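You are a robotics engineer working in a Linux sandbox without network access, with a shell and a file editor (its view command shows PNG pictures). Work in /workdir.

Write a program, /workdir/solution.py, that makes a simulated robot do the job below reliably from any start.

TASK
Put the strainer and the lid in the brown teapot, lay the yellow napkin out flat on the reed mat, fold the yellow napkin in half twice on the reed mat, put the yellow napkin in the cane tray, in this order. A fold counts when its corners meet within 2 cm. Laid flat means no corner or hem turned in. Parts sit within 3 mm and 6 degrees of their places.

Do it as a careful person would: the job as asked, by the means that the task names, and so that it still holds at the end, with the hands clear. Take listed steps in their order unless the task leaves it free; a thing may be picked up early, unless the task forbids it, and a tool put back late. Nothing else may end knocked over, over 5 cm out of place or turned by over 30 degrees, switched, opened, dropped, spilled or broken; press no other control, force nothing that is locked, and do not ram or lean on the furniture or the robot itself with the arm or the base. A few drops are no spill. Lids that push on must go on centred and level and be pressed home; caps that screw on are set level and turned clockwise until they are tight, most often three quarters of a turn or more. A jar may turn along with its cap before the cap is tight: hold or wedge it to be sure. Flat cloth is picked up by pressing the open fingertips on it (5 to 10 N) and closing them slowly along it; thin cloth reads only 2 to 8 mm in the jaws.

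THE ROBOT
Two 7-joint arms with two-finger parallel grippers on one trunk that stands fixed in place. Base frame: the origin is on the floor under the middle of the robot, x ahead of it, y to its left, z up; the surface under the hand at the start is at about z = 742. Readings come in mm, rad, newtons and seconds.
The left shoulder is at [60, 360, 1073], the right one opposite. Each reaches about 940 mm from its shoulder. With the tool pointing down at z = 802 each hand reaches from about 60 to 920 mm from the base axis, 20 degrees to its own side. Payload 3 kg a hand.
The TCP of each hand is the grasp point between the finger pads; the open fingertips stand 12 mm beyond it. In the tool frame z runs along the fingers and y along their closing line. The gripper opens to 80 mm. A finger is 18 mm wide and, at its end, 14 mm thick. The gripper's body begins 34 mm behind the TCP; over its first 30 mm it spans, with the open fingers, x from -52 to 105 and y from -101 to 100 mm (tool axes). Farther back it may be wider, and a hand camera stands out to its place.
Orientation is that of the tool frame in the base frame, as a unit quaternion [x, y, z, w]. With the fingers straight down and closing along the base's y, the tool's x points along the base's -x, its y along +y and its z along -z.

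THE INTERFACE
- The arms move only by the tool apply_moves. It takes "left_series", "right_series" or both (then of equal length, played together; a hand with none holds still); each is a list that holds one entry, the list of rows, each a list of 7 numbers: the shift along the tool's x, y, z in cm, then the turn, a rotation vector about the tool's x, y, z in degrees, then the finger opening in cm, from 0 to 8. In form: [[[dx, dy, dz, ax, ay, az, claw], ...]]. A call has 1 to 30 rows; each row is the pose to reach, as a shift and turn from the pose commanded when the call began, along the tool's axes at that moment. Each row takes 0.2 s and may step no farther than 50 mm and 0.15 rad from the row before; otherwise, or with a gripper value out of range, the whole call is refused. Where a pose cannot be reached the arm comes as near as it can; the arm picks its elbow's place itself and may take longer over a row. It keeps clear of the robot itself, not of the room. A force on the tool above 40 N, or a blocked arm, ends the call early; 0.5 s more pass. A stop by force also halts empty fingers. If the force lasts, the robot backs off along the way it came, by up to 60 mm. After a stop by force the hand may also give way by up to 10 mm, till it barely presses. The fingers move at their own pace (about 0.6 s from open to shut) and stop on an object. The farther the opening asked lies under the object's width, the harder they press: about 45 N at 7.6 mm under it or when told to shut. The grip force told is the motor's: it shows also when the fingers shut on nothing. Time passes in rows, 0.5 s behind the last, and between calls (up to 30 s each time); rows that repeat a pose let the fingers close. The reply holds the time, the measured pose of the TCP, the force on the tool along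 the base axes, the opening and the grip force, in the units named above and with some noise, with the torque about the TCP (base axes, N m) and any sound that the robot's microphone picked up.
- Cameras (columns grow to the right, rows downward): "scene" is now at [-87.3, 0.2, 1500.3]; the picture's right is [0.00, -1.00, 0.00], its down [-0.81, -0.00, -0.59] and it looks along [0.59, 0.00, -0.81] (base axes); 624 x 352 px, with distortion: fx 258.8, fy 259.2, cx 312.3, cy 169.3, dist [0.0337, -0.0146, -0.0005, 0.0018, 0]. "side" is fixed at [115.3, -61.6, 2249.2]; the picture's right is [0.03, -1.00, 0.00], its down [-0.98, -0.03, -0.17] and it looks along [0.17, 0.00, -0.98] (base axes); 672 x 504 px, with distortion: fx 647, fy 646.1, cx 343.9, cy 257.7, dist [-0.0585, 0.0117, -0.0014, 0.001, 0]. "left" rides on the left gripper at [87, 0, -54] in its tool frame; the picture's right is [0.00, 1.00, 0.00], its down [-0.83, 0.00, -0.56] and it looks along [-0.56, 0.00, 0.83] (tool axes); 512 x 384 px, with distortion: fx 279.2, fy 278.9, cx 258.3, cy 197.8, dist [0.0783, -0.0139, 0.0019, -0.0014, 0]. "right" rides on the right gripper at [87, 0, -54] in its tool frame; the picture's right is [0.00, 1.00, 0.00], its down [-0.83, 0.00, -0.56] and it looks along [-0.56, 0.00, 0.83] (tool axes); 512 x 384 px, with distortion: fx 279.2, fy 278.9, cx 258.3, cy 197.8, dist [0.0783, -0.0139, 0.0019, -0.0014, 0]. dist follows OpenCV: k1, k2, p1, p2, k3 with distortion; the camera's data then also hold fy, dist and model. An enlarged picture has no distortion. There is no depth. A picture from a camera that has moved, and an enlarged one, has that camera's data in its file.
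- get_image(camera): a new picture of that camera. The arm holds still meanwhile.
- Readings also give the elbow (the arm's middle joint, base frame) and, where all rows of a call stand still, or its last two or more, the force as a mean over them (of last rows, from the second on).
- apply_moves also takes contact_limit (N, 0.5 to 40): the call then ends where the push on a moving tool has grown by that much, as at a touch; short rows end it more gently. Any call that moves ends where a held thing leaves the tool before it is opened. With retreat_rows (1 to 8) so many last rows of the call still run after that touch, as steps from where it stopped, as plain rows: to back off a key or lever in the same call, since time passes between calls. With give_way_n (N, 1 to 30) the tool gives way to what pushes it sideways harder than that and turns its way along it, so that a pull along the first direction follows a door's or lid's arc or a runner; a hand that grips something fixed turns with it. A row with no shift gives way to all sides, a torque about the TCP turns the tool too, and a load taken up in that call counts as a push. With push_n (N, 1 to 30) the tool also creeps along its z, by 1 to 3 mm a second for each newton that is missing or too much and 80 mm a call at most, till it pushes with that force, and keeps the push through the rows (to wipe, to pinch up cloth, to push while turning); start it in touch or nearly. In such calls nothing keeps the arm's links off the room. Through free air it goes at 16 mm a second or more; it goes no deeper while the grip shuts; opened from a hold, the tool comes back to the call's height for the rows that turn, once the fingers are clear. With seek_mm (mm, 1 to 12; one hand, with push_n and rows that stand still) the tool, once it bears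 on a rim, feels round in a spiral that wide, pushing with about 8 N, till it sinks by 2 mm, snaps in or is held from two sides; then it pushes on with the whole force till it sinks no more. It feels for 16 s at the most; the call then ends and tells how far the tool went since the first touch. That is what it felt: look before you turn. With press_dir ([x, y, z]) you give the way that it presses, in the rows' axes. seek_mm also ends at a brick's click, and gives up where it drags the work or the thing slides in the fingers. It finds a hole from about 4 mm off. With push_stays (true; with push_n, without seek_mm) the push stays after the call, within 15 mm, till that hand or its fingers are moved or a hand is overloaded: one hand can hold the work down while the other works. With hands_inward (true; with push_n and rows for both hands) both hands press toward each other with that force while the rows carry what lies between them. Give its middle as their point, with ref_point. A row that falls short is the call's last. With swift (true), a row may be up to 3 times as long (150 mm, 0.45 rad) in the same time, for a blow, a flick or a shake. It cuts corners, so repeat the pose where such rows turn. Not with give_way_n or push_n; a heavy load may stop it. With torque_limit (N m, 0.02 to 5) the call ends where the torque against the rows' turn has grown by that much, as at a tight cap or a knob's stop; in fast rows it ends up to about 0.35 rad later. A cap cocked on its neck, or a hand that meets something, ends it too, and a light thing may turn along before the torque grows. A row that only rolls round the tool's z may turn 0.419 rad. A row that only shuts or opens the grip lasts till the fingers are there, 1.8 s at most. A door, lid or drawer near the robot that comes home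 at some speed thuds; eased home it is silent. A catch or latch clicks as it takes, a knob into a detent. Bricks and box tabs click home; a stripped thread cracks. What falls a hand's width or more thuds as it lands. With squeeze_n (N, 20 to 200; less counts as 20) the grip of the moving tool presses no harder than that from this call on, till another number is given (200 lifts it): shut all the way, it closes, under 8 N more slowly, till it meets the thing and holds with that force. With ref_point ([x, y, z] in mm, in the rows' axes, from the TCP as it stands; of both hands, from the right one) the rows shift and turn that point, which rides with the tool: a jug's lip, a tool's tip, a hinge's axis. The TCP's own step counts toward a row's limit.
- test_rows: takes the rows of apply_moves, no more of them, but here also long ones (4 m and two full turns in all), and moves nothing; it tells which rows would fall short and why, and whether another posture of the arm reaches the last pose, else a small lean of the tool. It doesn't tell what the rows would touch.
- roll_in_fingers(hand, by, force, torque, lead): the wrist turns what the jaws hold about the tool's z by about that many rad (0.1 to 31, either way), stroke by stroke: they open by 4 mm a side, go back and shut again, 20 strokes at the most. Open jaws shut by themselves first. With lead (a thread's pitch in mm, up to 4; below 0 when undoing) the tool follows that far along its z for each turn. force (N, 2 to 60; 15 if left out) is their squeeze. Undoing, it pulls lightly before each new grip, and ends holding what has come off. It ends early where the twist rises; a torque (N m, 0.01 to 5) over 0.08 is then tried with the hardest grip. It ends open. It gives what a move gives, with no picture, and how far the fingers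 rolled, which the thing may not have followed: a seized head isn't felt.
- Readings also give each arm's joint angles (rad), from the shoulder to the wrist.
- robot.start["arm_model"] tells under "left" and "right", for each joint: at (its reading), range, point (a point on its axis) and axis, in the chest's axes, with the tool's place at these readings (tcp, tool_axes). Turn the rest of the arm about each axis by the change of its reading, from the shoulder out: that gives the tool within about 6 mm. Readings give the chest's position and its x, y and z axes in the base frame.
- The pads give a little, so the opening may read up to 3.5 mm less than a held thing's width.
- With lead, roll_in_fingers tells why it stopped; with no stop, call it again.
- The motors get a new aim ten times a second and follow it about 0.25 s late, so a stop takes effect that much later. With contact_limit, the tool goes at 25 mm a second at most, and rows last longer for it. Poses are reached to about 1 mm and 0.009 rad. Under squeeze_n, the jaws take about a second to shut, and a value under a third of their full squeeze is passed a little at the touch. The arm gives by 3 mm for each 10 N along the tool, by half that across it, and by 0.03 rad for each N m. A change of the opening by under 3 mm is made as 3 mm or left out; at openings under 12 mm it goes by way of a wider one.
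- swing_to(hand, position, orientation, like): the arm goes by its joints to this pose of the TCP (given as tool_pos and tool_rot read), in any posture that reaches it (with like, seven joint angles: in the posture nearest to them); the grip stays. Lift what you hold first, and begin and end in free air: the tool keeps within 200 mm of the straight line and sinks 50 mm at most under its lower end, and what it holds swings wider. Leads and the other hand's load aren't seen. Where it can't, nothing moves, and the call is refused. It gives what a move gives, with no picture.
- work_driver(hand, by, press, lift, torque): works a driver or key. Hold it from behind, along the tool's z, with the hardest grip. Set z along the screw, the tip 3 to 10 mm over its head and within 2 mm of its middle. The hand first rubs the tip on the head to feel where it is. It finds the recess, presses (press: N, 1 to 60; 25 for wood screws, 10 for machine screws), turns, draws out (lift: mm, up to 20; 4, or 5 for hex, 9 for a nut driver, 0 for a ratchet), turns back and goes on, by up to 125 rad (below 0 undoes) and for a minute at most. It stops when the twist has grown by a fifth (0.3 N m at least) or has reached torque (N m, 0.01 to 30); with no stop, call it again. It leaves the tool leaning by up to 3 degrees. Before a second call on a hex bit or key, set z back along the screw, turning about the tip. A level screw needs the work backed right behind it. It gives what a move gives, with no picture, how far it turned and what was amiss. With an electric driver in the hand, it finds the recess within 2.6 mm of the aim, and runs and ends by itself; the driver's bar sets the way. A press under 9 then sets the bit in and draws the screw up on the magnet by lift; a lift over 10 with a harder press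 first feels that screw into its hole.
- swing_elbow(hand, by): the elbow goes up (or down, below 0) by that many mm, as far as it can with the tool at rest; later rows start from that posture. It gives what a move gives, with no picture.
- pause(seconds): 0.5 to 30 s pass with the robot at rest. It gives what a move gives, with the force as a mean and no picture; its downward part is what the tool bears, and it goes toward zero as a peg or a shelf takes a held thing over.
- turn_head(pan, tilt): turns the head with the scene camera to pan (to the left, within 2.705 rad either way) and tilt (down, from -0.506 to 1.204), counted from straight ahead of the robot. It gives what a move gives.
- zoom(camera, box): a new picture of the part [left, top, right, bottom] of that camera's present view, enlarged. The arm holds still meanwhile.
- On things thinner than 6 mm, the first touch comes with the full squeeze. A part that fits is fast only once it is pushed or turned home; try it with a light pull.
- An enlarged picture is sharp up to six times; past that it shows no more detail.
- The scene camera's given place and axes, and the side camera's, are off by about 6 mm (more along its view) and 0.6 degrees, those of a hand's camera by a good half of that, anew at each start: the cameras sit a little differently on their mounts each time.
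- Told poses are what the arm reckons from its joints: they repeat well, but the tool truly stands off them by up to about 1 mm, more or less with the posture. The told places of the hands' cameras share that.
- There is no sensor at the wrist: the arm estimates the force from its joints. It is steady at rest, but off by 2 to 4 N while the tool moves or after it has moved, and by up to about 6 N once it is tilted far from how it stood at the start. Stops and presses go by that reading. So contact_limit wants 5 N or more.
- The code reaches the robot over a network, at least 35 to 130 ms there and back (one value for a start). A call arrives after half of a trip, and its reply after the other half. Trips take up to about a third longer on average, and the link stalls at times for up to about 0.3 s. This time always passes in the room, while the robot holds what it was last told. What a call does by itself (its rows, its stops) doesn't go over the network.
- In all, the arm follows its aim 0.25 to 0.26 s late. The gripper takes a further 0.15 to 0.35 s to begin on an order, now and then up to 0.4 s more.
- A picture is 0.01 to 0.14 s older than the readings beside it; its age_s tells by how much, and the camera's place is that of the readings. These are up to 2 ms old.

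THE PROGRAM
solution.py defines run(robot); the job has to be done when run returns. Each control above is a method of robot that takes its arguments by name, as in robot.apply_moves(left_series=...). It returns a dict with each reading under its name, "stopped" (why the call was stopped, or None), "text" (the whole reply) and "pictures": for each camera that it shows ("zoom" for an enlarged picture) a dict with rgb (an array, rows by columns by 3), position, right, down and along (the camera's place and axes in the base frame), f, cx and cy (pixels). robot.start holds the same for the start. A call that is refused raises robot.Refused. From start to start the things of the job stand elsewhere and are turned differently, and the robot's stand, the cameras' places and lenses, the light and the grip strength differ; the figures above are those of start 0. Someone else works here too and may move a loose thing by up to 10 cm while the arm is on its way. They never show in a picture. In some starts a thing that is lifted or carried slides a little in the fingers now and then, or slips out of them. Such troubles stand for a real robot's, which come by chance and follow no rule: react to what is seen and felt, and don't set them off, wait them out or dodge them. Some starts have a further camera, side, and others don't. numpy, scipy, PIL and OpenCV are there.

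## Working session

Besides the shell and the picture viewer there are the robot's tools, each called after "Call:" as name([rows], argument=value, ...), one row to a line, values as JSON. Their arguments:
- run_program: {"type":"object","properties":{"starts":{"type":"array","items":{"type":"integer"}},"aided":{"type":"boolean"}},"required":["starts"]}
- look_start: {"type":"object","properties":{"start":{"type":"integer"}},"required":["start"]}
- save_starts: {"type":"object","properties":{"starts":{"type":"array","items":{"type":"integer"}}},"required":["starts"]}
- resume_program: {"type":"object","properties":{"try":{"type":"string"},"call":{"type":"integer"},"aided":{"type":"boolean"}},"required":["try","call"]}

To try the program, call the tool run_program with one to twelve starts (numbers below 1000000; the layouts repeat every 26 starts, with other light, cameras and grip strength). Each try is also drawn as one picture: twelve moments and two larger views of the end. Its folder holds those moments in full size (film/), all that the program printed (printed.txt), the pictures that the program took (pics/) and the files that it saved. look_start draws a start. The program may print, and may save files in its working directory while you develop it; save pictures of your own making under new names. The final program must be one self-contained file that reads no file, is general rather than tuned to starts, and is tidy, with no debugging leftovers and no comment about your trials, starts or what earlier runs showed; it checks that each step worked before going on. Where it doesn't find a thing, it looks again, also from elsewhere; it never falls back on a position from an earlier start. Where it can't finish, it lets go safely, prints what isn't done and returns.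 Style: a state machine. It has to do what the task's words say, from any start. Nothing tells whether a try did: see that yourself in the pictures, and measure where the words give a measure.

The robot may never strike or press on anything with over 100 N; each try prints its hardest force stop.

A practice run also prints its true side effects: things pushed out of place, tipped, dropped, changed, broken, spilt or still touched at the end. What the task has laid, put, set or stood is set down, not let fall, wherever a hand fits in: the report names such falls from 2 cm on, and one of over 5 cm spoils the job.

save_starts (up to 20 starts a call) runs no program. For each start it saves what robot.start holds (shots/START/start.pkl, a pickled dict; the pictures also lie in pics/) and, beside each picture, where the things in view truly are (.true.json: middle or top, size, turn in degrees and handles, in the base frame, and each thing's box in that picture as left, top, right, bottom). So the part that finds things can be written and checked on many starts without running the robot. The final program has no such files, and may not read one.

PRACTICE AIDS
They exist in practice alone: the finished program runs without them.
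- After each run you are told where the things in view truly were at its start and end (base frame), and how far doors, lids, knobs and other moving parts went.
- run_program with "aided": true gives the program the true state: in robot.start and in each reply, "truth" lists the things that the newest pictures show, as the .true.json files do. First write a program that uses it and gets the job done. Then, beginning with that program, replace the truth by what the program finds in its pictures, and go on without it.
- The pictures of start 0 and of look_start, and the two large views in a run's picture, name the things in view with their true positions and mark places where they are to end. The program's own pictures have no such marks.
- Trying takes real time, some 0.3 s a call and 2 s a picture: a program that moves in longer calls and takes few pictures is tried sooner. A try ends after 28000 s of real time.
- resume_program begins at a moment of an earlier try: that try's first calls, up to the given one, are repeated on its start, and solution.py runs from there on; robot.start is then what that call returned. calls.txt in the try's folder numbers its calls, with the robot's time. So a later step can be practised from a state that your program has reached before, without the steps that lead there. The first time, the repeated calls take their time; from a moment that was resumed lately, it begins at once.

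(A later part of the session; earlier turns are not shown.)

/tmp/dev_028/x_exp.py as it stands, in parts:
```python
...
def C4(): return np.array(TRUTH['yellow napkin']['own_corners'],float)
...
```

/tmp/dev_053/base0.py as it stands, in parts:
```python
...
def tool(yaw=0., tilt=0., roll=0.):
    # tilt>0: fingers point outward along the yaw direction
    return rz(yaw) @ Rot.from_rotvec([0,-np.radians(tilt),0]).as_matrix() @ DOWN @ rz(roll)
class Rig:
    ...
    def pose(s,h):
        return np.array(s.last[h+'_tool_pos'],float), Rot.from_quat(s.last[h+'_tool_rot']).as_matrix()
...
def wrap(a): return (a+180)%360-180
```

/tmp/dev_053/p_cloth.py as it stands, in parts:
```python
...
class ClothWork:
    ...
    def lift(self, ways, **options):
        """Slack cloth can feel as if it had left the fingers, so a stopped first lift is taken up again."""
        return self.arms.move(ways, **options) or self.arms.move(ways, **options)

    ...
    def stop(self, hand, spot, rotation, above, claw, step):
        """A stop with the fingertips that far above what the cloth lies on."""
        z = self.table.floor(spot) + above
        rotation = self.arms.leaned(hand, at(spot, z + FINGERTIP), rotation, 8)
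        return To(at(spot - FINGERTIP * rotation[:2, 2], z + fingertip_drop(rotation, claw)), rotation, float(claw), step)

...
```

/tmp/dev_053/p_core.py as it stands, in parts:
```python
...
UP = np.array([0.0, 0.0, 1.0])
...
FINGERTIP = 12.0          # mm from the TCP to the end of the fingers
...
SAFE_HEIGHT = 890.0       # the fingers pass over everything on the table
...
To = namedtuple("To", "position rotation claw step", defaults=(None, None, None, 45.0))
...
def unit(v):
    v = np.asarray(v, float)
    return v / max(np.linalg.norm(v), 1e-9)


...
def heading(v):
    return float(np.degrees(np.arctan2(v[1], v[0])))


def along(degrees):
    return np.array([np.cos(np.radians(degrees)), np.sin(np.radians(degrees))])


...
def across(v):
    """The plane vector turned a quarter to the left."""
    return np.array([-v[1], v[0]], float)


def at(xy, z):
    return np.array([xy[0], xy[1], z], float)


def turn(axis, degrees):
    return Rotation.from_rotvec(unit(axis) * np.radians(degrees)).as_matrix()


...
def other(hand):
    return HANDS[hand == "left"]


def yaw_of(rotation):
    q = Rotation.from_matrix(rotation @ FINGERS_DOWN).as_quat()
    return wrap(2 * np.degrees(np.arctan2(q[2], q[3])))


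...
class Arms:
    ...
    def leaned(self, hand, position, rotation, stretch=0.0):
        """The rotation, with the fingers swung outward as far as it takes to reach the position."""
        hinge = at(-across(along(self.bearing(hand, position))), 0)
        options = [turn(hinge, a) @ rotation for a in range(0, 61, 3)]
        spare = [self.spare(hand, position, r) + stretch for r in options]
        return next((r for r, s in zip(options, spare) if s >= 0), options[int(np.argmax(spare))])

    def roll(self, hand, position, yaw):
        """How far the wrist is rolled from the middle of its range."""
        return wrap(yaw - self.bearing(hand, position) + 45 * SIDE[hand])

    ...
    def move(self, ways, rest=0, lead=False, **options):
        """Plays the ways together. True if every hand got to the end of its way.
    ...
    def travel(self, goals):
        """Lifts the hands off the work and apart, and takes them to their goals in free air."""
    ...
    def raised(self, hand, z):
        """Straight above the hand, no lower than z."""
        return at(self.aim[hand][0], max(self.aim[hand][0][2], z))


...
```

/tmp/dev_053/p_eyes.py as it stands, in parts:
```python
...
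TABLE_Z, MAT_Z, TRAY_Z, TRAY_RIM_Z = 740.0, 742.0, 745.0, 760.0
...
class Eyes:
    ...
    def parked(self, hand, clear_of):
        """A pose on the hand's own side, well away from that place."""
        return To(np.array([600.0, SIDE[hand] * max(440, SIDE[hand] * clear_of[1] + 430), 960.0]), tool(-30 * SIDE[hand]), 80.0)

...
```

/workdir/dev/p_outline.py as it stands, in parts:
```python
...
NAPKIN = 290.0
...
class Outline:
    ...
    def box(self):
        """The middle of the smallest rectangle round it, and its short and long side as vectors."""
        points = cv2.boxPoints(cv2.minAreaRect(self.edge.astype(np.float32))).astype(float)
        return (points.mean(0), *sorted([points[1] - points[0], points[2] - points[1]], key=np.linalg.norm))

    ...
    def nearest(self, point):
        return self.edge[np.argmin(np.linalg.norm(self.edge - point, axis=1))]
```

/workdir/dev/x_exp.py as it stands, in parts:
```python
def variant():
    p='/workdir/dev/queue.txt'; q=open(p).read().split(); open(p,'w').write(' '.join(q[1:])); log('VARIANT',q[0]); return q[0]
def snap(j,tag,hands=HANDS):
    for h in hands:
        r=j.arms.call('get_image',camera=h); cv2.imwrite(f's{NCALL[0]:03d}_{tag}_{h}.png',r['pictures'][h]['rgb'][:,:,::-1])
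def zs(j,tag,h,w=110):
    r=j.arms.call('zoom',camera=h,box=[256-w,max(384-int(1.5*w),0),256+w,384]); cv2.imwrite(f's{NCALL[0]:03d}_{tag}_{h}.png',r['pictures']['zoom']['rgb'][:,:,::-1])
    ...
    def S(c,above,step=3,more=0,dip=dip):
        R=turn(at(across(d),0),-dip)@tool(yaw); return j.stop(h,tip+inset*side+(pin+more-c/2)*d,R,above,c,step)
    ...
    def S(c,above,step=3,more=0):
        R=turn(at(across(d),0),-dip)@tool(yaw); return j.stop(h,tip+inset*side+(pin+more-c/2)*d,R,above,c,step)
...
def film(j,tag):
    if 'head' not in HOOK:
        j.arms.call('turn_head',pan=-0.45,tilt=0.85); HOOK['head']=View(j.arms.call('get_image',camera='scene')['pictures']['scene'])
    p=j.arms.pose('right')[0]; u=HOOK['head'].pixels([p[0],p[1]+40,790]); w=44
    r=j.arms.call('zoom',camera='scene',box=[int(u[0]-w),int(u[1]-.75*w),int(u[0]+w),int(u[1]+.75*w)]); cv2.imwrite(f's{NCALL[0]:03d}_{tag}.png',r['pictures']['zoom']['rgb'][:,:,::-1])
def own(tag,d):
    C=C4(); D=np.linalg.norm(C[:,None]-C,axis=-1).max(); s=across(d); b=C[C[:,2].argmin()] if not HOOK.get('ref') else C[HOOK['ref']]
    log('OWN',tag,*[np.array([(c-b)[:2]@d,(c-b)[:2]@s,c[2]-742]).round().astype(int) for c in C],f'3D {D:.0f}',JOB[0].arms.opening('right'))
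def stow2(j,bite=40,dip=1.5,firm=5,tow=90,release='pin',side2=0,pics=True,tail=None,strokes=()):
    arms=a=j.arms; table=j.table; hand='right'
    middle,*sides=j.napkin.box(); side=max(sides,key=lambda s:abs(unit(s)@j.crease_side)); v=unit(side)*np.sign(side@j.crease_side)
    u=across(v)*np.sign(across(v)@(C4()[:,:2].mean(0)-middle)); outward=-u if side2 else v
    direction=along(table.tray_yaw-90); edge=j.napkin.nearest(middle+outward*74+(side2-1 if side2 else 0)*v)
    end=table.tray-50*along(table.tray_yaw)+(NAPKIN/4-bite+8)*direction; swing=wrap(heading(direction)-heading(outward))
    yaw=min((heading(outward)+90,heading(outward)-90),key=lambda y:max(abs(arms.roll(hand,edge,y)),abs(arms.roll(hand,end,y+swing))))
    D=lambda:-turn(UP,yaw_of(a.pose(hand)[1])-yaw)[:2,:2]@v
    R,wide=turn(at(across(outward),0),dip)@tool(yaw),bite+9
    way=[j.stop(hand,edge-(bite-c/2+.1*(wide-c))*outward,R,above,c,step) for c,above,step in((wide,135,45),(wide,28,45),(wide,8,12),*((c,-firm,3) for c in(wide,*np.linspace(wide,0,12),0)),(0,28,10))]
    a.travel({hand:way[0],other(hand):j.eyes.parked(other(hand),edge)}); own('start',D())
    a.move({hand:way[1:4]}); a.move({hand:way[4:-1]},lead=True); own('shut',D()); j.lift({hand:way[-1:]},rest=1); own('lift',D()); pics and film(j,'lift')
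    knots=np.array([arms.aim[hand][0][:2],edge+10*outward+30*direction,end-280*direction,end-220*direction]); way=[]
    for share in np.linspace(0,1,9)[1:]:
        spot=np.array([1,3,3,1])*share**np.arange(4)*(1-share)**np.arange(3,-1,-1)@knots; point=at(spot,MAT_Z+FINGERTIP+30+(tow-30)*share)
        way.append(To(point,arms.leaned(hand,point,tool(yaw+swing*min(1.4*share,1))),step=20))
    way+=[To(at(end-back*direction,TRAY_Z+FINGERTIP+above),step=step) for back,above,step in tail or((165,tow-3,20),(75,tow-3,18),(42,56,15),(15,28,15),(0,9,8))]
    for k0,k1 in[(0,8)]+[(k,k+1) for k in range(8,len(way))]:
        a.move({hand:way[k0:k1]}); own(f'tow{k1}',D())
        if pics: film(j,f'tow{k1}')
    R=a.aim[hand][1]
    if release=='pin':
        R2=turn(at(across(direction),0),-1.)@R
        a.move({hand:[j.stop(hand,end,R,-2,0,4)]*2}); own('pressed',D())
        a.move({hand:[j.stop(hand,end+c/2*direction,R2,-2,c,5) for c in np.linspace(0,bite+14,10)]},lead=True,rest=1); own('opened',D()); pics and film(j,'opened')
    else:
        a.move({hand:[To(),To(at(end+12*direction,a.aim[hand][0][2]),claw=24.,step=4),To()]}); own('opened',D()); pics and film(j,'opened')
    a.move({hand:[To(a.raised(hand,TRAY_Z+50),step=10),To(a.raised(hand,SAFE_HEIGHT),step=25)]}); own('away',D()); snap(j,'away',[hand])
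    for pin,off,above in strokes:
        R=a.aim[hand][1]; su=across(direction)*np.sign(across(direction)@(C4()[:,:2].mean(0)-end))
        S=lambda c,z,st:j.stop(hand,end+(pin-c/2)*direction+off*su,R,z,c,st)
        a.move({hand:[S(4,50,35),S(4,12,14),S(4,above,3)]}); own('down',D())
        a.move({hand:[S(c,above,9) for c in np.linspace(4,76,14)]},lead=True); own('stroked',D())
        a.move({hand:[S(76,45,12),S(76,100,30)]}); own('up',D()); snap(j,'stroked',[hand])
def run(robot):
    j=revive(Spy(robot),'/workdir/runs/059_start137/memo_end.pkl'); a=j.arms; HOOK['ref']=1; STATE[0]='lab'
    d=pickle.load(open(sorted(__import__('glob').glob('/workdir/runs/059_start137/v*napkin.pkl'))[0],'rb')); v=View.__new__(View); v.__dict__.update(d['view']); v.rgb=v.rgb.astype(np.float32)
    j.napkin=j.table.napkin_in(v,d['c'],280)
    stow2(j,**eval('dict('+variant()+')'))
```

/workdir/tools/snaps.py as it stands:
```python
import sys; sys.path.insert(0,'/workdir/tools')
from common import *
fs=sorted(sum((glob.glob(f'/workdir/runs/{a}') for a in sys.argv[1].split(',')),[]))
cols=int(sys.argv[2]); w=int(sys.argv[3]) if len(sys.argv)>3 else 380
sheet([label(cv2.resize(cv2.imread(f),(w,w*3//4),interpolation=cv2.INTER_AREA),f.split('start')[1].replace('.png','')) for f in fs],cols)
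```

View /tmp/m.png

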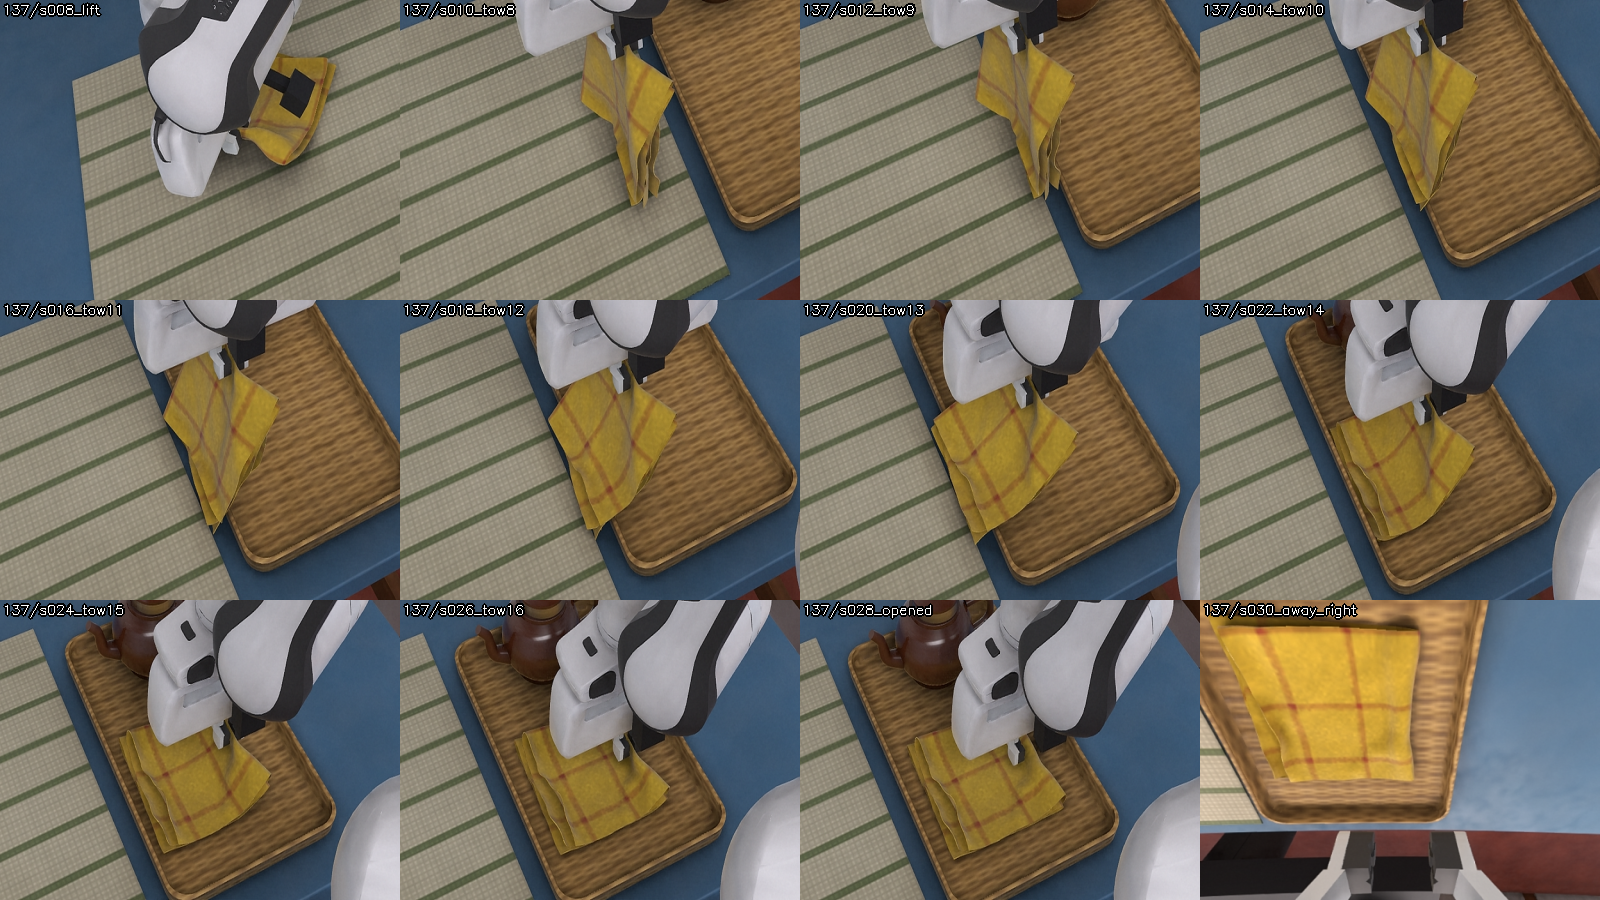

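```bash
cd /workdir/dev; python3 - <<'E'
s=open('x_lab2.py').read()
s=s.replace("tail=None,strokes=()):","tail=None,strokes=(),aside=0):").replace("(side2-1 if side2 else 0)*v)","(side2-1 if side2 else 0)*v+aside*u)")
s=s.replace("swing=wrap(heading(direction)-heading(outward))\n","swing=wrap(heading(direction)-heading(outward)); end=end+aside*turn(UP,swing)[:2,:2]@u\n")
s=s.replace("        if pics: film(j,f'tow{k1}')\n","        if pics and k1 in(8,10,11,13): film(j,f'tow{k1}')\n").replace("pics and film(j,'lift')","0").replace("pics and film(j,'opened')","0")
open('x_lab2.py','w').write(s)
e=open('x_exp.py').read(); open('x_exp.py','w').write(s+e[e.index('def run(robot)'):])
E
echo "release='x',aside=45,tow=70 release='x',aside=25,tow=70" > queue.txt; cd ..; tools/mk.sh 640 x_exp.py
```

```text
1786 ../solution.py
```

Call:
resume_program(try="059_start137", call=170, aided=true)

```text
start 137: the program ran to its end; ended at 325 s after 20 calls; force stops 0; side effects: none; picture: runs/069_start137/film.png
truly, at the start (base frame, mm): teapot strainer middle [672.0, 234.0, 768.0], turned -63.0 degrees; brown teapot lid middle [681.0, 424.0, 756.0], turned 13.0 degrees; yellow napkin middle [468.0, 339.0, 760.0], its own corners [[391.0, 335.0, 741.0], [465.0, 270.0, 741.0], [586.0, 335.0, 741.0], [418.0, 376.0, 759.0]], 22% lying open; reed mat top [565.0, -20.0, 742.0], turned 0.0 degrees; tea tray top [547.0, -370.0, 745.0], turned -90.0 degrees; brown teapot middle [670.0, -370.0, 785.0], turned -90.0 degrees; cane tray middle [547.0, -370.0, 751.0], turned -90.0 degrees
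truly, at the end (base frame, mm): teapot strainer middle [669.0, -373.0, 808.0], turned -65.0 degrees; brown teapot lid middle [669.0, -373.0, 846.0], turned 13.0 degrees; yellow napkin middle [485.0, -357.0, 749.0], its own corners [[406.0, -294.0, 750.0], [408.0, -296.0, 746.0], [406.0, -312.0, 754.0], [408.0, -304.0, 760.0]], 25% lying open; reed mat top [565.0, -20.0, 742.0], turned 0.0 degrees; tea tray top [547.0, -370.0, 745.0], turned -90.0 degrees; cane tray middle [547.0, -370.0, 751.0], turned -90.0 degrees; brown teapot middle [670.0, -370.0, 785.0], turned -90.0 degrees
```

Call:
resume_program(try="059_start137", call=170, aided=true)

```text
start 137: the program ran to its end; ended at 325 s after 20 calls; force stops 0; side effects: none; picture: runs/070_start137/film.png
truly, at the start (base frame, mm): teapot strainer middle [672.0, 234.0, 768.0], turned -63.0 degrees; brown teapot lid middle [681.0, 424.0, 756.0], turned 13.0 degrees; yellow napkin middle [468.0, 339.0, 760.0], its own corners [[391.0, 335.0, 741.0], [465.0, 270.0, 741.0], [586.0, 335.0, 741.0], [418.0, 376.0, 759.0]], 22% lying open; reed mat top [565.0, -20.0, 742.0], turned 0.0 degrees; tea tray top [547.0, -370.0, 745.0], turned -90.0 degrees; brown teapot middle [670.0, -370.0, 785.0], turned -90.0 degrees; cane tray middle [547.0, -370.0, 751.0], turned -90.0 degrees
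truly, at the end (base frame, mm): teapot strainer middle [669.0, -373.0, 808.0], turned -65.0 degrees; brown teapot lid middle [669.0, -373.0, 846.0], turned 13.0 degrees; yellow napkin middle [493.0, -372.0, 748.0], its own corners [[419.0, -302.0, 750.0], [421.0, -303.0, 746.0], [417.0, -320.0, 754.0], [421.0, -313.0, 760.0]], 26% lying open; reed mat top [565.0, -20.0, 742.0], turned 0.0 degrees; tea tray top [547.0, -370.0, 745.0], turned -90.0 degrees; cane tray middle [547.0, -370.0, 751.0], turned -90.0 degrees; brown teapot middle [670.0, -370.0, 785.0], turned -90.0 degrees
```

```bash
cd /workdir; cat runs/069*/log.txt runs/070*/log.txt | cut -c1-200; python3 tools/snaps.py '0[67][90]*/s0[01][0-9]_[ta]*.png' 5 340; ls runs/069*/ runs/060*
```

```text
[1 297s 2] VARIANT release='x',aside=45,tow=70
[2 300s 4] OWN start [5 2 4] [0 0 1] [-8  3  9] [-2  1 14] 3D 14 48.8
[4 307s 24] OWN shut [5 2 4] [0 0 1] [-7  3  9] [-1  2 14] 3D 13 10.6
[5 308s 30]    lift True [(4.3, 7.5)] 
[5 308s 30] OWN lift [5 1 4] [0 0 1] [-9  4  9] [-2  1 14] 3D 15 4.3
[6 313s 53] OWN tow8 [5 1 5] [0 0 1] [-11   3   6] [-2  0 14] 3D 16 4.0
[10 316s 66] OWN tow9 [4 2 5] [0 0 1] [-13   2   7] [-2  0 14] 3D 17 4.0
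[11 317s 72] OWN tow10 [ 4  3 12] [0 0 8] [-14   1  28] [ 3 -2 28] 3D 24 4.0
[13 319s 80] OWN tow11 [1 2 8] [0 0 4] [-19   0  12] [-8  0 18] 3D 21 4.0
[15 320s 87] OWN tow12 [2 3 8] [0 0 4] [-19   0  13] [-8  0 18] 3D 22 4.0
[16 321s 94] OWN tow13 [2 3 8] [0 0 4] [-19   0  13] [-7  0 18] 3D 22 4.0
[18 323s 102] OWN opened [2 2 8] [0 0 4] [-16   2  12] [-8  0 18] 3D 18 23.8
[19 325s 106] OWN away [2 2 8] [0 0 4] [-16   2  12] [-8  0 18] 3D 18 23.8
[1 297s 2] VARIANT release='x',aside=25,tow=70
[2 300s 4] OWN start [5 2 4] [0 0 1] [-8  3  9] [-2  1 14] 3D 14 48.8
[4 306s 21] OWN shut [5 2 4] [0 0 1] [-7  3  8] [-1  2 14] 3D 13 10.6
[5 308s 26]    lift True [(9.6, 18.0)] 
[5 308s 26] OWN lift [5 1 4] [0 0 1] [-9  2  9] [-3  0 14] 3D 15 9.6
[6 313s 44] OWN tow8 [5 2 4] [0 0 1] [-11   3   8] [-3  1 14] 3D 17 5.0
[10 315s 55] OWN tow9 [4 2 4] [0 0 1] [-12   3   9] [-4  0 14] 3D 17 5.0
[11 317s 61] OWN tow10 [3 2 4] [0 0 1] [-9  4 21] [ 3  0 19] 3D 22 5.0
[13 318s 68] OWN tow11 [0 3 8] [0 0 4] [-18   4  12] [-10   0  18] 3D 20 5.0
[15 319s 75] OWN tow12 [0 2 8] [0 0 4] [-18   4  12] [-11   0  18] 3D 20 5.0
[16 320s 81] OWN tow13 [0 2 8] [0 0 4] [-18   4  12] [-11   0  18] 3D 20 5.0
[18 322s 89] OWN opened [1 2 8] [0 0 4] [-17   4  12] [-10   0  18] 3D 19 23.8
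[19 325s 93] OWN away [1 2 8] [0 0 4] [-17   4  12] [-10   0  18] 3D 19 23.8
runs/060_start137:
calls.txt
film
film.png
log.txt
pics
printed.txt
s006_lift_right.png
s010_tow10_right.png
s014_tow13_right.png
s017_opened_right.png
s019_away_right.png
solution.py

runs/069_start137/:
calls.txt
film
film.png
log.txt
pics
printed.txt
s009_tow8.png
s012_tow10.png
s014_tow11.png
s017_tow13.png
s020_away_right.png
solution.py
```

```bash
cd /workdir/dev; python3 - <<'E'
s=open('x_lab2.py').read()
s=s.replace("strokes=(),aside=0):","strokes=(),aside=0,more=0):").replace("(NAPKIN/4-bite+8)","(NAPKIN/4-bite+8+more)").replace("k1 in(8,10,11,13)","k1 in(10,11,12,13,14,15,17)")
open('x_lab2.py','w').write(s)
e=open('x_exp.py').read(); open('x_exp.py','w').write(s+e[e.index('def run(robot)'):])
E
echo "release='x',more=14,tow=165,tail=((165,165,20),(100,165,12),(100,135,10),(92,115,10),(78,92,12),(58,66,15),(36,42,15),(15,22,15),(0,9,8))" > queue.txt; cd ..; tools/mk.sh 640 x_exp.py
```

```text
1786 ../solution.py
```

Call:
resume_program(try="059_start137", call=170, aided=true)

```text
start 137: the program ran to its end; ended at 329 s after 27 calls; force stops 0; side effects: none; picture: runs/071_start137/film.png
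truly, at the start (base frame, mm): teapot strainer middle [672.0, 234.0, 768.0], turned -63.0 degrees; brown teapot lid middle [681.0, 424.0, 756.0], turned 13.0 degrees; yellow napkin middle [468.0, 339.0, 760.0], its own corners [[391.0, 335.0, 741.0], [465.0, 270.0, 741.0], [586.0, 335.0, 741.0], [418.0, 376.0, 759.0]], 22% lying open; reed mat top [565.0, -20.0, 742.0], turned 0.0 degrees; tea tray top [547.0, -370.0, 745.0], turned -90.0 degrees; brown teapot middle [670.0, -370.0, 785.0], turned -90.0 degrees; cane tray middle [547.0, -370.0, 751.0], turned -90.0 degrees
truly, at the end (base frame, mm): teapot strainer middle [669.0, -373.0, 808.0], turned -65.0 degrees; brown teapot lid middle [669.0, -373.0, 846.0], turned 13.0 degrees; yellow napkin middle [501.0, -379.0, 752.0], its own corners [[434.0, -327.0, 747.0], [452.0, -362.0, 745.0], [431.0, -315.0, 754.0], [439.0, -310.0, 755.0]], 24% lying open; reed mat top [565.0, -20.0, 742.0], turned 0.0 degrees; tea tray top [547.0, -370.0, 745.0], turned -90.0 degrees; cane tray middle [547.0, -370.0, 751.0], turned -90.0 degrees; brown teapot middle [670.0, -370.0, 785.0], turned -90.0 degrees
```

```bash
cd /workdir; cat runs/071*/log.txt | cut -c1-200; python3 tools/snaps.py '071*/s0*.png' 4 400
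```

```text
[1 297s 2] VARIANT release='x',more=14,tow=165,tail=((165,165,20),(100,165,12),(100,135,10),(92,115,10),(78,92,12),(58,66,15),(36,42,15),(15,22,15),(0,9,8))
[2 300s 4] OWN start [5 2 4] [0 0 1] [-8  3  9] [-2  1 14] 3D 14 48.8
[4 306s 21] OWN shut [5 1 4] [0 0 1] [-8  3  9] [-1  0 14] 3D 14 9.9
[5 308s 25]    lift True [(8.9, 18.5)] 
[5 308s 25] OWN lift [5 2 4] [0 0 1] [-10   2   9] [-3  0 14] 3D 16 8.9
[6 313s 44] OWN tow8 [15  1 33] [ 0  0 35] [24  8 56] [28  0 44] 3D 33 6.3
[7 314s 49] OWN tow9 [17  1 36] [ 0  0 38] [28  8 58] [30  0 46] 3D 35 6.3
[8 316s 55] OWN tow10 [17  1 36] [ 0  0 39] [28  8 58] [31  0 45] 3D 35 6.3
[12 318s 65] OWN tow11 [15  1  6] [0 0 8] [25  9 28] [29  1 16] 3D 33 6.3
[14 320s 71] OWN tow12 [17  1  4] [0 0 3] [33  7 12] [38 -2  4] 3D 38 5.9
[16 321s 76] OWN tow13 [20  7  4] [0 0 6] [55 12  4] [44  1  5] 3D 56 5.9
[18 322s 81] OWN tow14 [26 16  4] [0 0 4] [71 20  4] [58  8  6] 3D 74 5.9
[20 323s 87] OWN tow15 [29 16  3] [0 0 3] [66 20 11] [53  9 14] 3D 69 5.9
[22 324s 91] OWN tow16 [33 16  4] [0 0 3] [55 20 13] [43  8 14] 3D 59 5.9
[23 325s 96] OWN tow17 [35 18  5] [0 0 3] [46 21 14] [52 13 15] 3D 55 5.9
[25 327s 101] OWN opened [35 18  5] [0 0 3] [47 21 12] [52 13 13] 3D 55 24.1
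[26 329s 103] OWN away [35 18  5] [0 0 3] [47 21 12] [52 13 13] 3D 55 24.1
```

View /tmp/m.png

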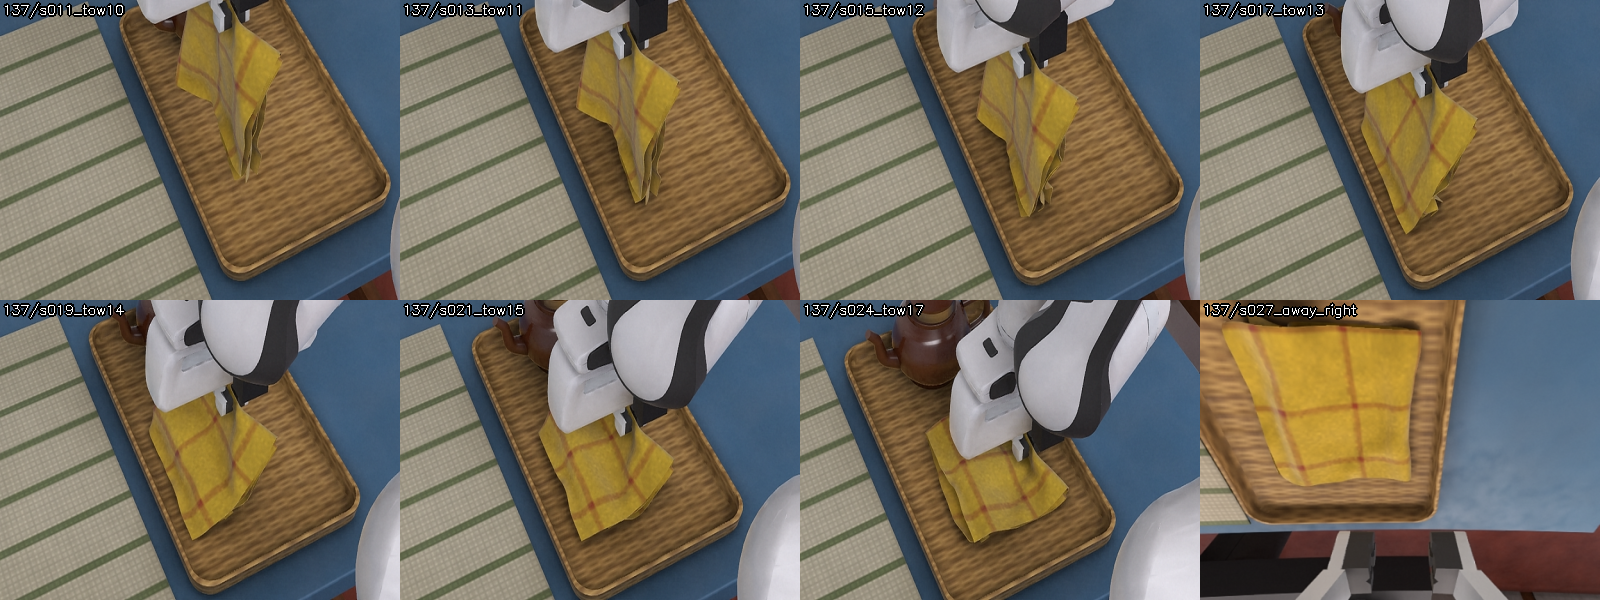

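```bash
cd /workdir/dev; python3 - <<'E'
s=open('x_lab2.py').read()
s=s.replace("aside=0,more=0):","aside=0,more=0,press=()):").replace("k1 in(10,11,12,13,14,15,17)","k1 in(13,)")
s=s.replace("    R,wide=turn(at(across(outward),0),dip)@tool(yaw),bite+9\n","""    for k,(off,start,inside,above) in enumerate(press):
        y2=min((heading(v),heading(v)+180),key=lambda y:abs(arms.roll(hand,edge,y))); S=lambda ins,z,c,st:j.stop(hand,edge+off*u-ins*v,tool(y2),z,c,st)
        if not k: a.travel({hand:S(start,135,4,45),other(hand):j.eyes.parked(other(hand),edge)}); own('before',-v); snap(j,'before',[hand])
        a.move({hand:[S(start,30,4,40),S(start,18,4,12),S(inside,2,4,4),S(inside,above,4,3)]},rest=1); own('pressed',-v)
        a.move({hand:[S(inside,above,c,9) for c in np.linspace(4,80,12)]},lead=True,rest=1); own('swept',-v)
        a.move({hand:[S(inside,30,80,12),S(inside,135,80,40)]}); own('up',-v); snap(j,'pressed',[hand])
    R,wide=turn(at(across(outward),0),dip)@tool(yaw),bite+9
""")
open('x_lab2.py','w').write(s)
e=open('x_exp.py').read(); open('x_exp.py','w').write(s+e[e.index('def run(robot)'):])
E
echo "release='x',press=((22,2,8,-3),)" > queue.txt; cd ..; tools/mk.sh 640 x_exp.py
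```

```text
1792 ../solution.py
```

Call:
resume_program(try="059_start137", call=170, aided=true)

```text
start 137: the program ran to its end; ended at 338 s after 23 calls; force stops 0; side effects: none; picture: runs/072_start137/film.png
truly, at the start (base frame, mm): teapot strainer middle [672.0, 234.0, 768.0], turned -63.0 degrees; brown teapot lid middle [681.0, 424.0, 756.0], turned 13.0 degrees; yellow napkin middle [468.0, 339.0, 760.0], its own corners [[391.0, 335.0, 741.0], [465.0, 270.0, 741.0], [586.0, 335.0, 741.0], [418.0, 376.0, 759.0]], 22% lying open; reed mat top [565.0, -20.0, 742.0], turned 0.0 degrees; tea tray top [547.0, -370.0, 745.0], turned -90.0 degrees; brown teapot middle [670.0, -370.0, 785.0], turned -90.0 degrees; cane tray middle [547.0, -370.0, 751.0], turned -90.0 degrees
truly, at the end (base frame, mm): teapot strainer middle [669.0, -373.0, 808.0], turned -65.0 degrees; brown teapot lid middle [669.0, -373.0, 846.0], turned 13.0 degrees; yellow napkin middle [501.0, -367.0, 748.0], its own corners [[430.0, -292.0, 750.0], [431.0, -294.0, 746.0], [429.0, -310.0, 755.0], [433.0, -301.0, 760.0]], 26% lying open; reed mat top [565.0, -20.0, 742.0], turned 0.0 degrees; tea tray top [547.0, -370.0, 745.0], turned -90.0 degrees; cane tray middle [547.0, -370.0, 751.0], turned -90.0 degrees; brown teapot middle [670.0, -370.0, 785.0], turned -90.0 degrees
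```

```bash
cd /workdir; cat runs/072*/log.txt | cut -c1-200; python3 tools/snaps.py '072*/s0*.png' 4 450
```

```text
[1 297s 2] VARIANT release='x',press=((22,2,8,-3),)
[2 300s 4] OWN before [5 2 4] [0 0 1] [-8  3  9] [-2  1 14] 3D 14 3.6
[4 303s 11] OWN pressed [5 1 4] [0 0 1] [-8  3  9] [-1  0 14] 3D 14 3.6
[5 308s 24] OWN swept [5 2 4] [0 0 1] [-8  3  8] [-2  1 14] 3D 13 79.5
[6 310s 26] OWN up [5 2 4] [0 0 1] [-8  3  9] [-2  1 14] 3D 14 79.9
[8 314s 30] OWN start [5 2 4] [0 0 1] [-8  3  9] [-2  1 14] 3D 14 48.8
[10 320s 48] OWN shut [5 2 4] [0 0 1] [-7  3  9] [-2  1 14] 3D 13 9.9
[11 322s 54]    lift True [(8.6, 19.5)] 
[11 322s 54] OWN lift [5 1 4] [0 0 1] [-10   2   9] [-4  0 14] 3D 16 8.6
[12 326s 73] OWN tow8 [5 1 4] [0 0 1] [-11   4   4] [-2  0 13] 3D 16 5.0
[13 327s 77] OWN tow9 [5 2 3] [0 0 1] [-11   3   4] [-2  0 13] 3D 16 5.0
[14 329s 83] OWN tow10 [ 4  3 19] [ 0  0 13] [-12   4  28] [-1  0 31] 3D 20 5.0
[15 330s 88] OWN tow11 [2 2 8] [0 0 4] [-15   3  12] [-7 -2 18] 3D 17 5.0
[16 331s 94] OWN tow12 [2 1 8] [0 0 4] [-16   2  12] [-7 -2 18] 3D 18 5.0
[17 333s 99] OWN tow13 [2 2 8] [0 0 4] [-16   3  13] [-7 -2 18] 3D 19 5.0
[21 336s 111] OWN opened [2 1 8] [0 0 4] [-16   2  13] [-7 -2 18] 3D 19 24.1
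[22 338s 113] OWN away [2 1 8] [0 0 4] [-16   2  13] [-7 -2 18] 3D 19 24.1
```

View /tmp/m.png

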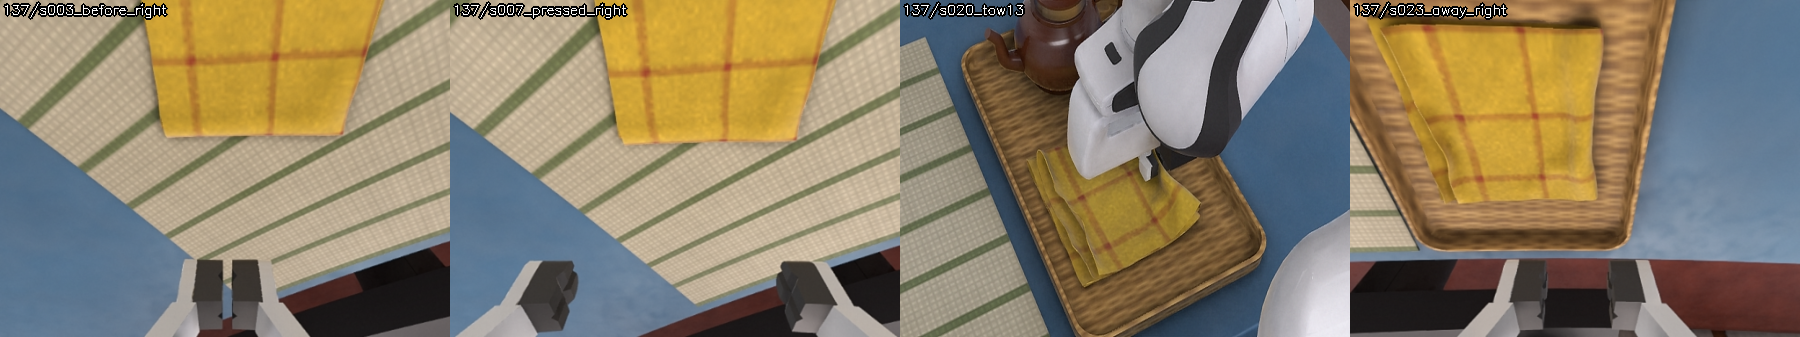

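```bash
cd /workdir/dev; cat >> x_lab2.py <<'E'
def stow3(j,bite=46,dip=1.5,firm=5,tow=70,aside=45,creep=0.,stroke=-1,sdip=0,rel=24,slant=0):
    arms=a=j.arms; table=j.table; hand='right'
    middle,*sides=j.napkin.box(); side=max(sides,key=lambda s:abs(unit(s)@j.crease_side)); v=-unit(side)*np.sign(side@j.crease_side)
    u=across(v)*np.sign(across(v)@(C4()[:,:2].mean(0)-middle)); outward=v
    direction=along(table.tray_yaw-90); edge=j.napkin.nearest(middle+outward*74+aside*u); swing=wrap(heading(direction)-heading(outward))
    end=table.tray-50*along(table.tray_yaw)+(NAPKIN/4-bite)*direction+aside*turn(UP,swing)[:2,:2]@u
    yaw=min((heading(outward)+90,heading(outward)-90),key=lambda y:max(abs(arms.roll(hand,edge,y)),abs(arms.roll(hand,end,y+swing))))
    D=lambda:turn(UP,yaw_of(a.pose(hand)[1])-yaw)[:2,:2]@v
    R,wide=turn(at(across(outward),0),dip)@tool(yaw),bite+9
    way=[j.stop(hand,edge-(bite-c/2+creep*(wide-c))*outward,R,above,c,step) for c,above,step in((wide,135,45),(wide,28,45),(wide,8,12),*((c,-firm,3) for c in(wide,*np.linspace(wide,0,14),0)),(0,28,10))]
    a.travel({hand:way[0],other(hand):j.eyes.parked(other(hand),edge)}); own('start',D())
    a.move({hand:way[1:4]}); a.move({hand:way[4:-1]},lead=True); own('shut',D()); j.lift({hand:way[-1:]},rest=1); own('lift',D()); zs(j,'lift',hand,200)
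    knots=np.array([arms.aim[hand][0][:2],edge+10*outward+30*direction,end-280*direction,end-220*direction]); way=[]
    for share in np.linspace(0,1,9)[1:]:
        spot=np.array([1,3,3,1])*share**np.arange(4)*(1-share)**np.arange(3,-1,-1)@knots; point=at(spot,MAT_Z+FINGERTIP+30+(tow-30)*share)
        way.append(To(point,arms.leaned(hand,point,tool(yaw+swing*min(1.4*share,1))),step=20))
    way+=[To(at(end-back*direction,TRAY_Z+FINGERTIP+above),step=step) for back,above,step in((165,tow-3,20),(75,tow-3,18),(42,50,15),(15,25,15),(0,7,8))]
    for k0,k1 in((0,8),(8,10),(10,13)):
        a.move({hand:way[k0:k1]}); own(f'tow{k1}',D()); film(j,f'tow{k1}')
    R=a.aim[hand][1]; S=lambda pin,c,z,st:j.stop(hand,end+(pin+c/2)*direction,R,z,c,st)
    a.move({hand:[S(0,c,7,5) for c in(0,8,16,rel,rel)]+[S(0,rel,50,14)]},lead=True); own('opened',D()); zs(j,'opened',hand,250)
    if stroke is not None:
        p=bite-68; R=turn(at(across(direction),0),sdip)@R
        a.move({hand:[S(p,4,50,35),S(p,4,12,14),S(p,4,stroke,3)]}); own('down',D())
        a.move({hand:[S(p,c,stroke,9) for c in np.linspace(4,74,14)]+[S(p,74,45,12)]},lead=True); own('stroked',D())
    a.move({hand:[To(a.raised(hand,TRAY_Z+50),step=10),To(a.raised(hand,SAFE_HEIGHT),step=25)]}); own('away',D()); snap(j,'away',[hand])
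E
python3 - <<'E'
s=open('x_lab2.py').read()
e=open('x_exp.py').read(); open('x_exp.py','w').write(s+e[e.index('def run(robot)'):].replace('stow2(','stow3('))
E
echo "aside=45" > queue.txt; cd ..; tools/mk.sh 640 x_exp.py
```

```text
1818 ../solution.py
```

Call:
resume_program(try="059_start137", call=170, aided=true)

```text
start 137: the program ran to its end; ended at 330 s after 20 calls; force stops 0; side effects: none; picture: runs/073_start137/film.png
truly, at the start (base frame, mm): teapot strainer middle [672.0, 234.0, 768.0], turned -63.0 degrees; brown teapot lid middle [681.0, 424.0, 756.0], turned 13.0 degrees; yellow napkin middle [468.0, 339.0, 760.0], its own corners [[391.0, 335.0, 741.0], [465.0, 270.0, 741.0], [586.0, 335.0, 741.0], [418.0, 376.0, 759.0]], 22% lying open; reed mat top [565.0, -20.0, 742.0], turned 0.0 degrees; tea tray top [547.0, -370.0, 745.0], turned -90.0 degrees; brown teapot middle [670.0, -370.0, 785.0], turned -90.0 degrees; cane tray middle [547.0, -370.0, 751.0], turned -90.0 degrees
truly, at the end (base frame, mm): teapot strainer middle [669.0, -373.0, 808.0], turned -65.0 degrees; brown teapot lid middle [669.0, -373.0, 846.0], turned 13.0 degrees; yellow napkin middle [520.0, -395.0, 749.0], its own corners [[571.0, -466.0, 746.0], [573.0, -465.0, 745.0], [572.0, -476.0, 765.0], [567.0, -475.0, 764.0]], 25% lying open; reed mat top [565.0, -20.0, 742.0], turned 0.0 degrees; tea tray top [547.0, -370.0, 745.0], turned -90.0 degrees; cane tray middle [547.0, -370.0, 751.0], turned -90.0 degrees; brown teapot middle [670.0, -370.0, 785.0], turned -90.0 degrees
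```

```bash
cd /workdir; cat runs/073*/log.txt | cut -c1-200; python3 tools/snaps.py '073*/s0*.png' 3 450
```

```text
[1 297s 2] VARIANT aside=45
[2 300s 4] OWN start [5 2 4] [0 0 1] [-8  3  9] [-2  1 14] 3D 14 54.8
[4 306s 22] OWN shut [-8 13  4] [0 0 1] [-21  19  22] [-20  16  23] 3D 36 6.9
[5 308s 27]    lift True [(2.6, 22.2)] 
[5 308s 27] OWN lift [-11  10  26] [ 0  0 20] [-17  14  46] [-16  10  47] 3D 34 2.6
[7 312s 43] OWN tow8 [-12   9  69] [ 0  0 69] [-19  15  89] [-19  10  91] 3D 31 2.6
[11 316s 56] OWN tow10 [-8  4 69] [ 0  0 65] [-15  10  89] [-15   5  91] 3D 30 2.6
[13 318s 67] OWN tow13 [-5  1  9] [0 0 4] [-12   9  29] [-13   4  31] 3D 30 2.6
[15 321s 77] OWN opened [ 4 -5  4] [0 0 4] [-1  3 28] [-2 -1 28] 3D 26 23.8
[17 324s 83] OWN down [ 5 -6  5] [0 0 3] [-4  2 27] [-6 -3 28] 3D 26 3.6
[18 329s 104] OWN stroked [ 1 -2  4] [0 0 3] [11 -1 23] [10 -6 22] 3D 23 73.9
[19 330s 105] OWN away [ 1 -2  4] [0 0 3] [11 -1 23] [10 -6 22] 3D 23 73.9
```

View /tmp/m.png

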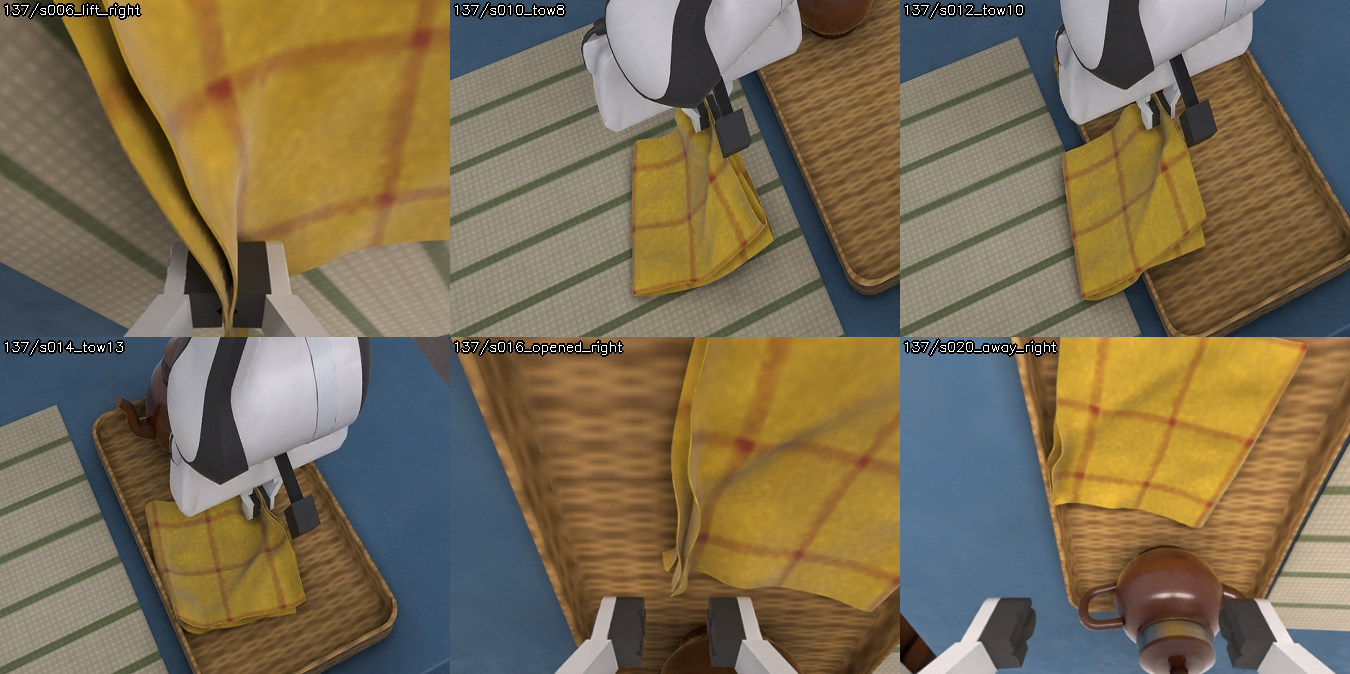

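```bash
cd /workdir/dev; python3 - <<'E'
s=open('x_lab2.py').read()
s=s.replace("        R=a.aim[hand][1]; su=","        R=turn(at(across(direction),0),2.5)@tool(yaw+swing); su=")
open('x_lab2.py','w').write(s)
e=open('x_exp.py').read(); open('x_exp.py','w').write(s+e[e.index('def run(robot)'):].replace("stow3(j,**eval('dict('+variant()+')'))","eval(variant())"))
E
echo "stow2(j,release='x',pics=False,strokes=((8,45,-1),(-25,45,-1))) stow3(j,sdip=-2.5,bite=50)" > queue.txt; cd ..; tools/mk.sh 640 x_exp.py
```

```text
1818 ../solution.py
```

Call:
resume_program(try="059_start137", call=170, aided=true)

```text
start 137: the program ran to its end; ended at 342 s after 22 calls; force stops 0; side effects: none; picture: runs/074_start137/film.png
truly, at the start (base frame, mm): teapot strainer middle [672.0, 234.0, 768.0], turned -63.0 degrees; brown teapot lid middle [681.0, 424.0, 756.0], turned 13.0 degrees; yellow napkin middle [468.0, 339.0, 760.0], its own corners [[391.0, 335.0, 741.0], [465.0, 270.0, 741.0], [586.0, 335.0, 741.0], [418.0, 376.0, 759.0]], 22% lying open; reed mat top [565.0, -20.0, 742.0], turned 0.0 degrees; tea tray top [547.0, -370.0, 745.0], turned -90.0 degrees; brown teapot middle [670.0, -370.0, 785.0], turned -90.0 degrees; cane tray middle [547.0, -370.0, 751.0], turned -90.0 degrees
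truly, at the end (base frame, mm): yellow napkin middle [499.0, -365.0, 748.0], its own corners [[432.0, -287.0, 750.0], [434.0, -289.0, 746.0], [428.0, -306.0, 754.0], [435.0, -297.0, 761.0]], 26% lying open; reed mat top [565.0, -20.0, 742.0], turned 0.0 degrees; tea tray top [547.0, -370.0, 745.0], turned -90.0 degrees; cane tray middle [547.0, -370.0, 751.0], turned -90.0 degrees; brown teapot middle [670.0, -370.0, 785.0], turned -90.0 degrees
```

Call:
resume_program(try="059_start137", call=170, aided=true)

```text
start 137: the program ran to its end; ended at 330 s after 20 calls; force stops 0; side effects: none; picture: runs/075_start137/film.png
truly, at the start (base frame, mm): teapot strainer middle [672.0, 234.0, 768.0], turned -63.0 degrees; brown teapot lid middle [681.0, 424.0, 756.0], turned 13.0 degrees; yellow napkin middle [468.0, 339.0, 760.0], its own corners [[391.0, 335.0, 741.0], [465.0, 270.0, 741.0], [586.0, 335.0, 741.0], [418.0, 376.0, 759.0]], 22% lying open; reed mat top [565.0, -20.0, 742.0], turned 0.0 degrees; tea tray top [547.0, -370.0, 745.0], turned -90.0 degrees; brown teapot middle [670.0, -370.0, 785.0], turned -90.0 degrees; cane tray middle [547.0, -370.0, 751.0], turned -90.0 degrees
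truly, at the end (base frame, mm): teapot strainer middle [669.0, -373.0, 808.0], turned -65.0 degrees; brown teapot lid middle [669.0, -373.0, 846.0], turned 13.0 degrees; yellow napkin middle [521.0, -348.0, 750.0], its own corners [[570.0, -434.0, 747.0], [565.0, -423.0, 746.0], [573.0, -432.0, 757.0], [570.0, -433.0, 758.0]], 25% lying open; reed mat top [565.0, -20.0, 742.0], turned 0.0 degrees; tea tray top [547.0, -370.0, 745.0], turned -90.0 degrees; cane tray middle [547.0, -370.0, 751.0], turned -90.0 degrees; brown teapot middle [670.0, -370.0, 785.0], turned -90.0 degrees
```

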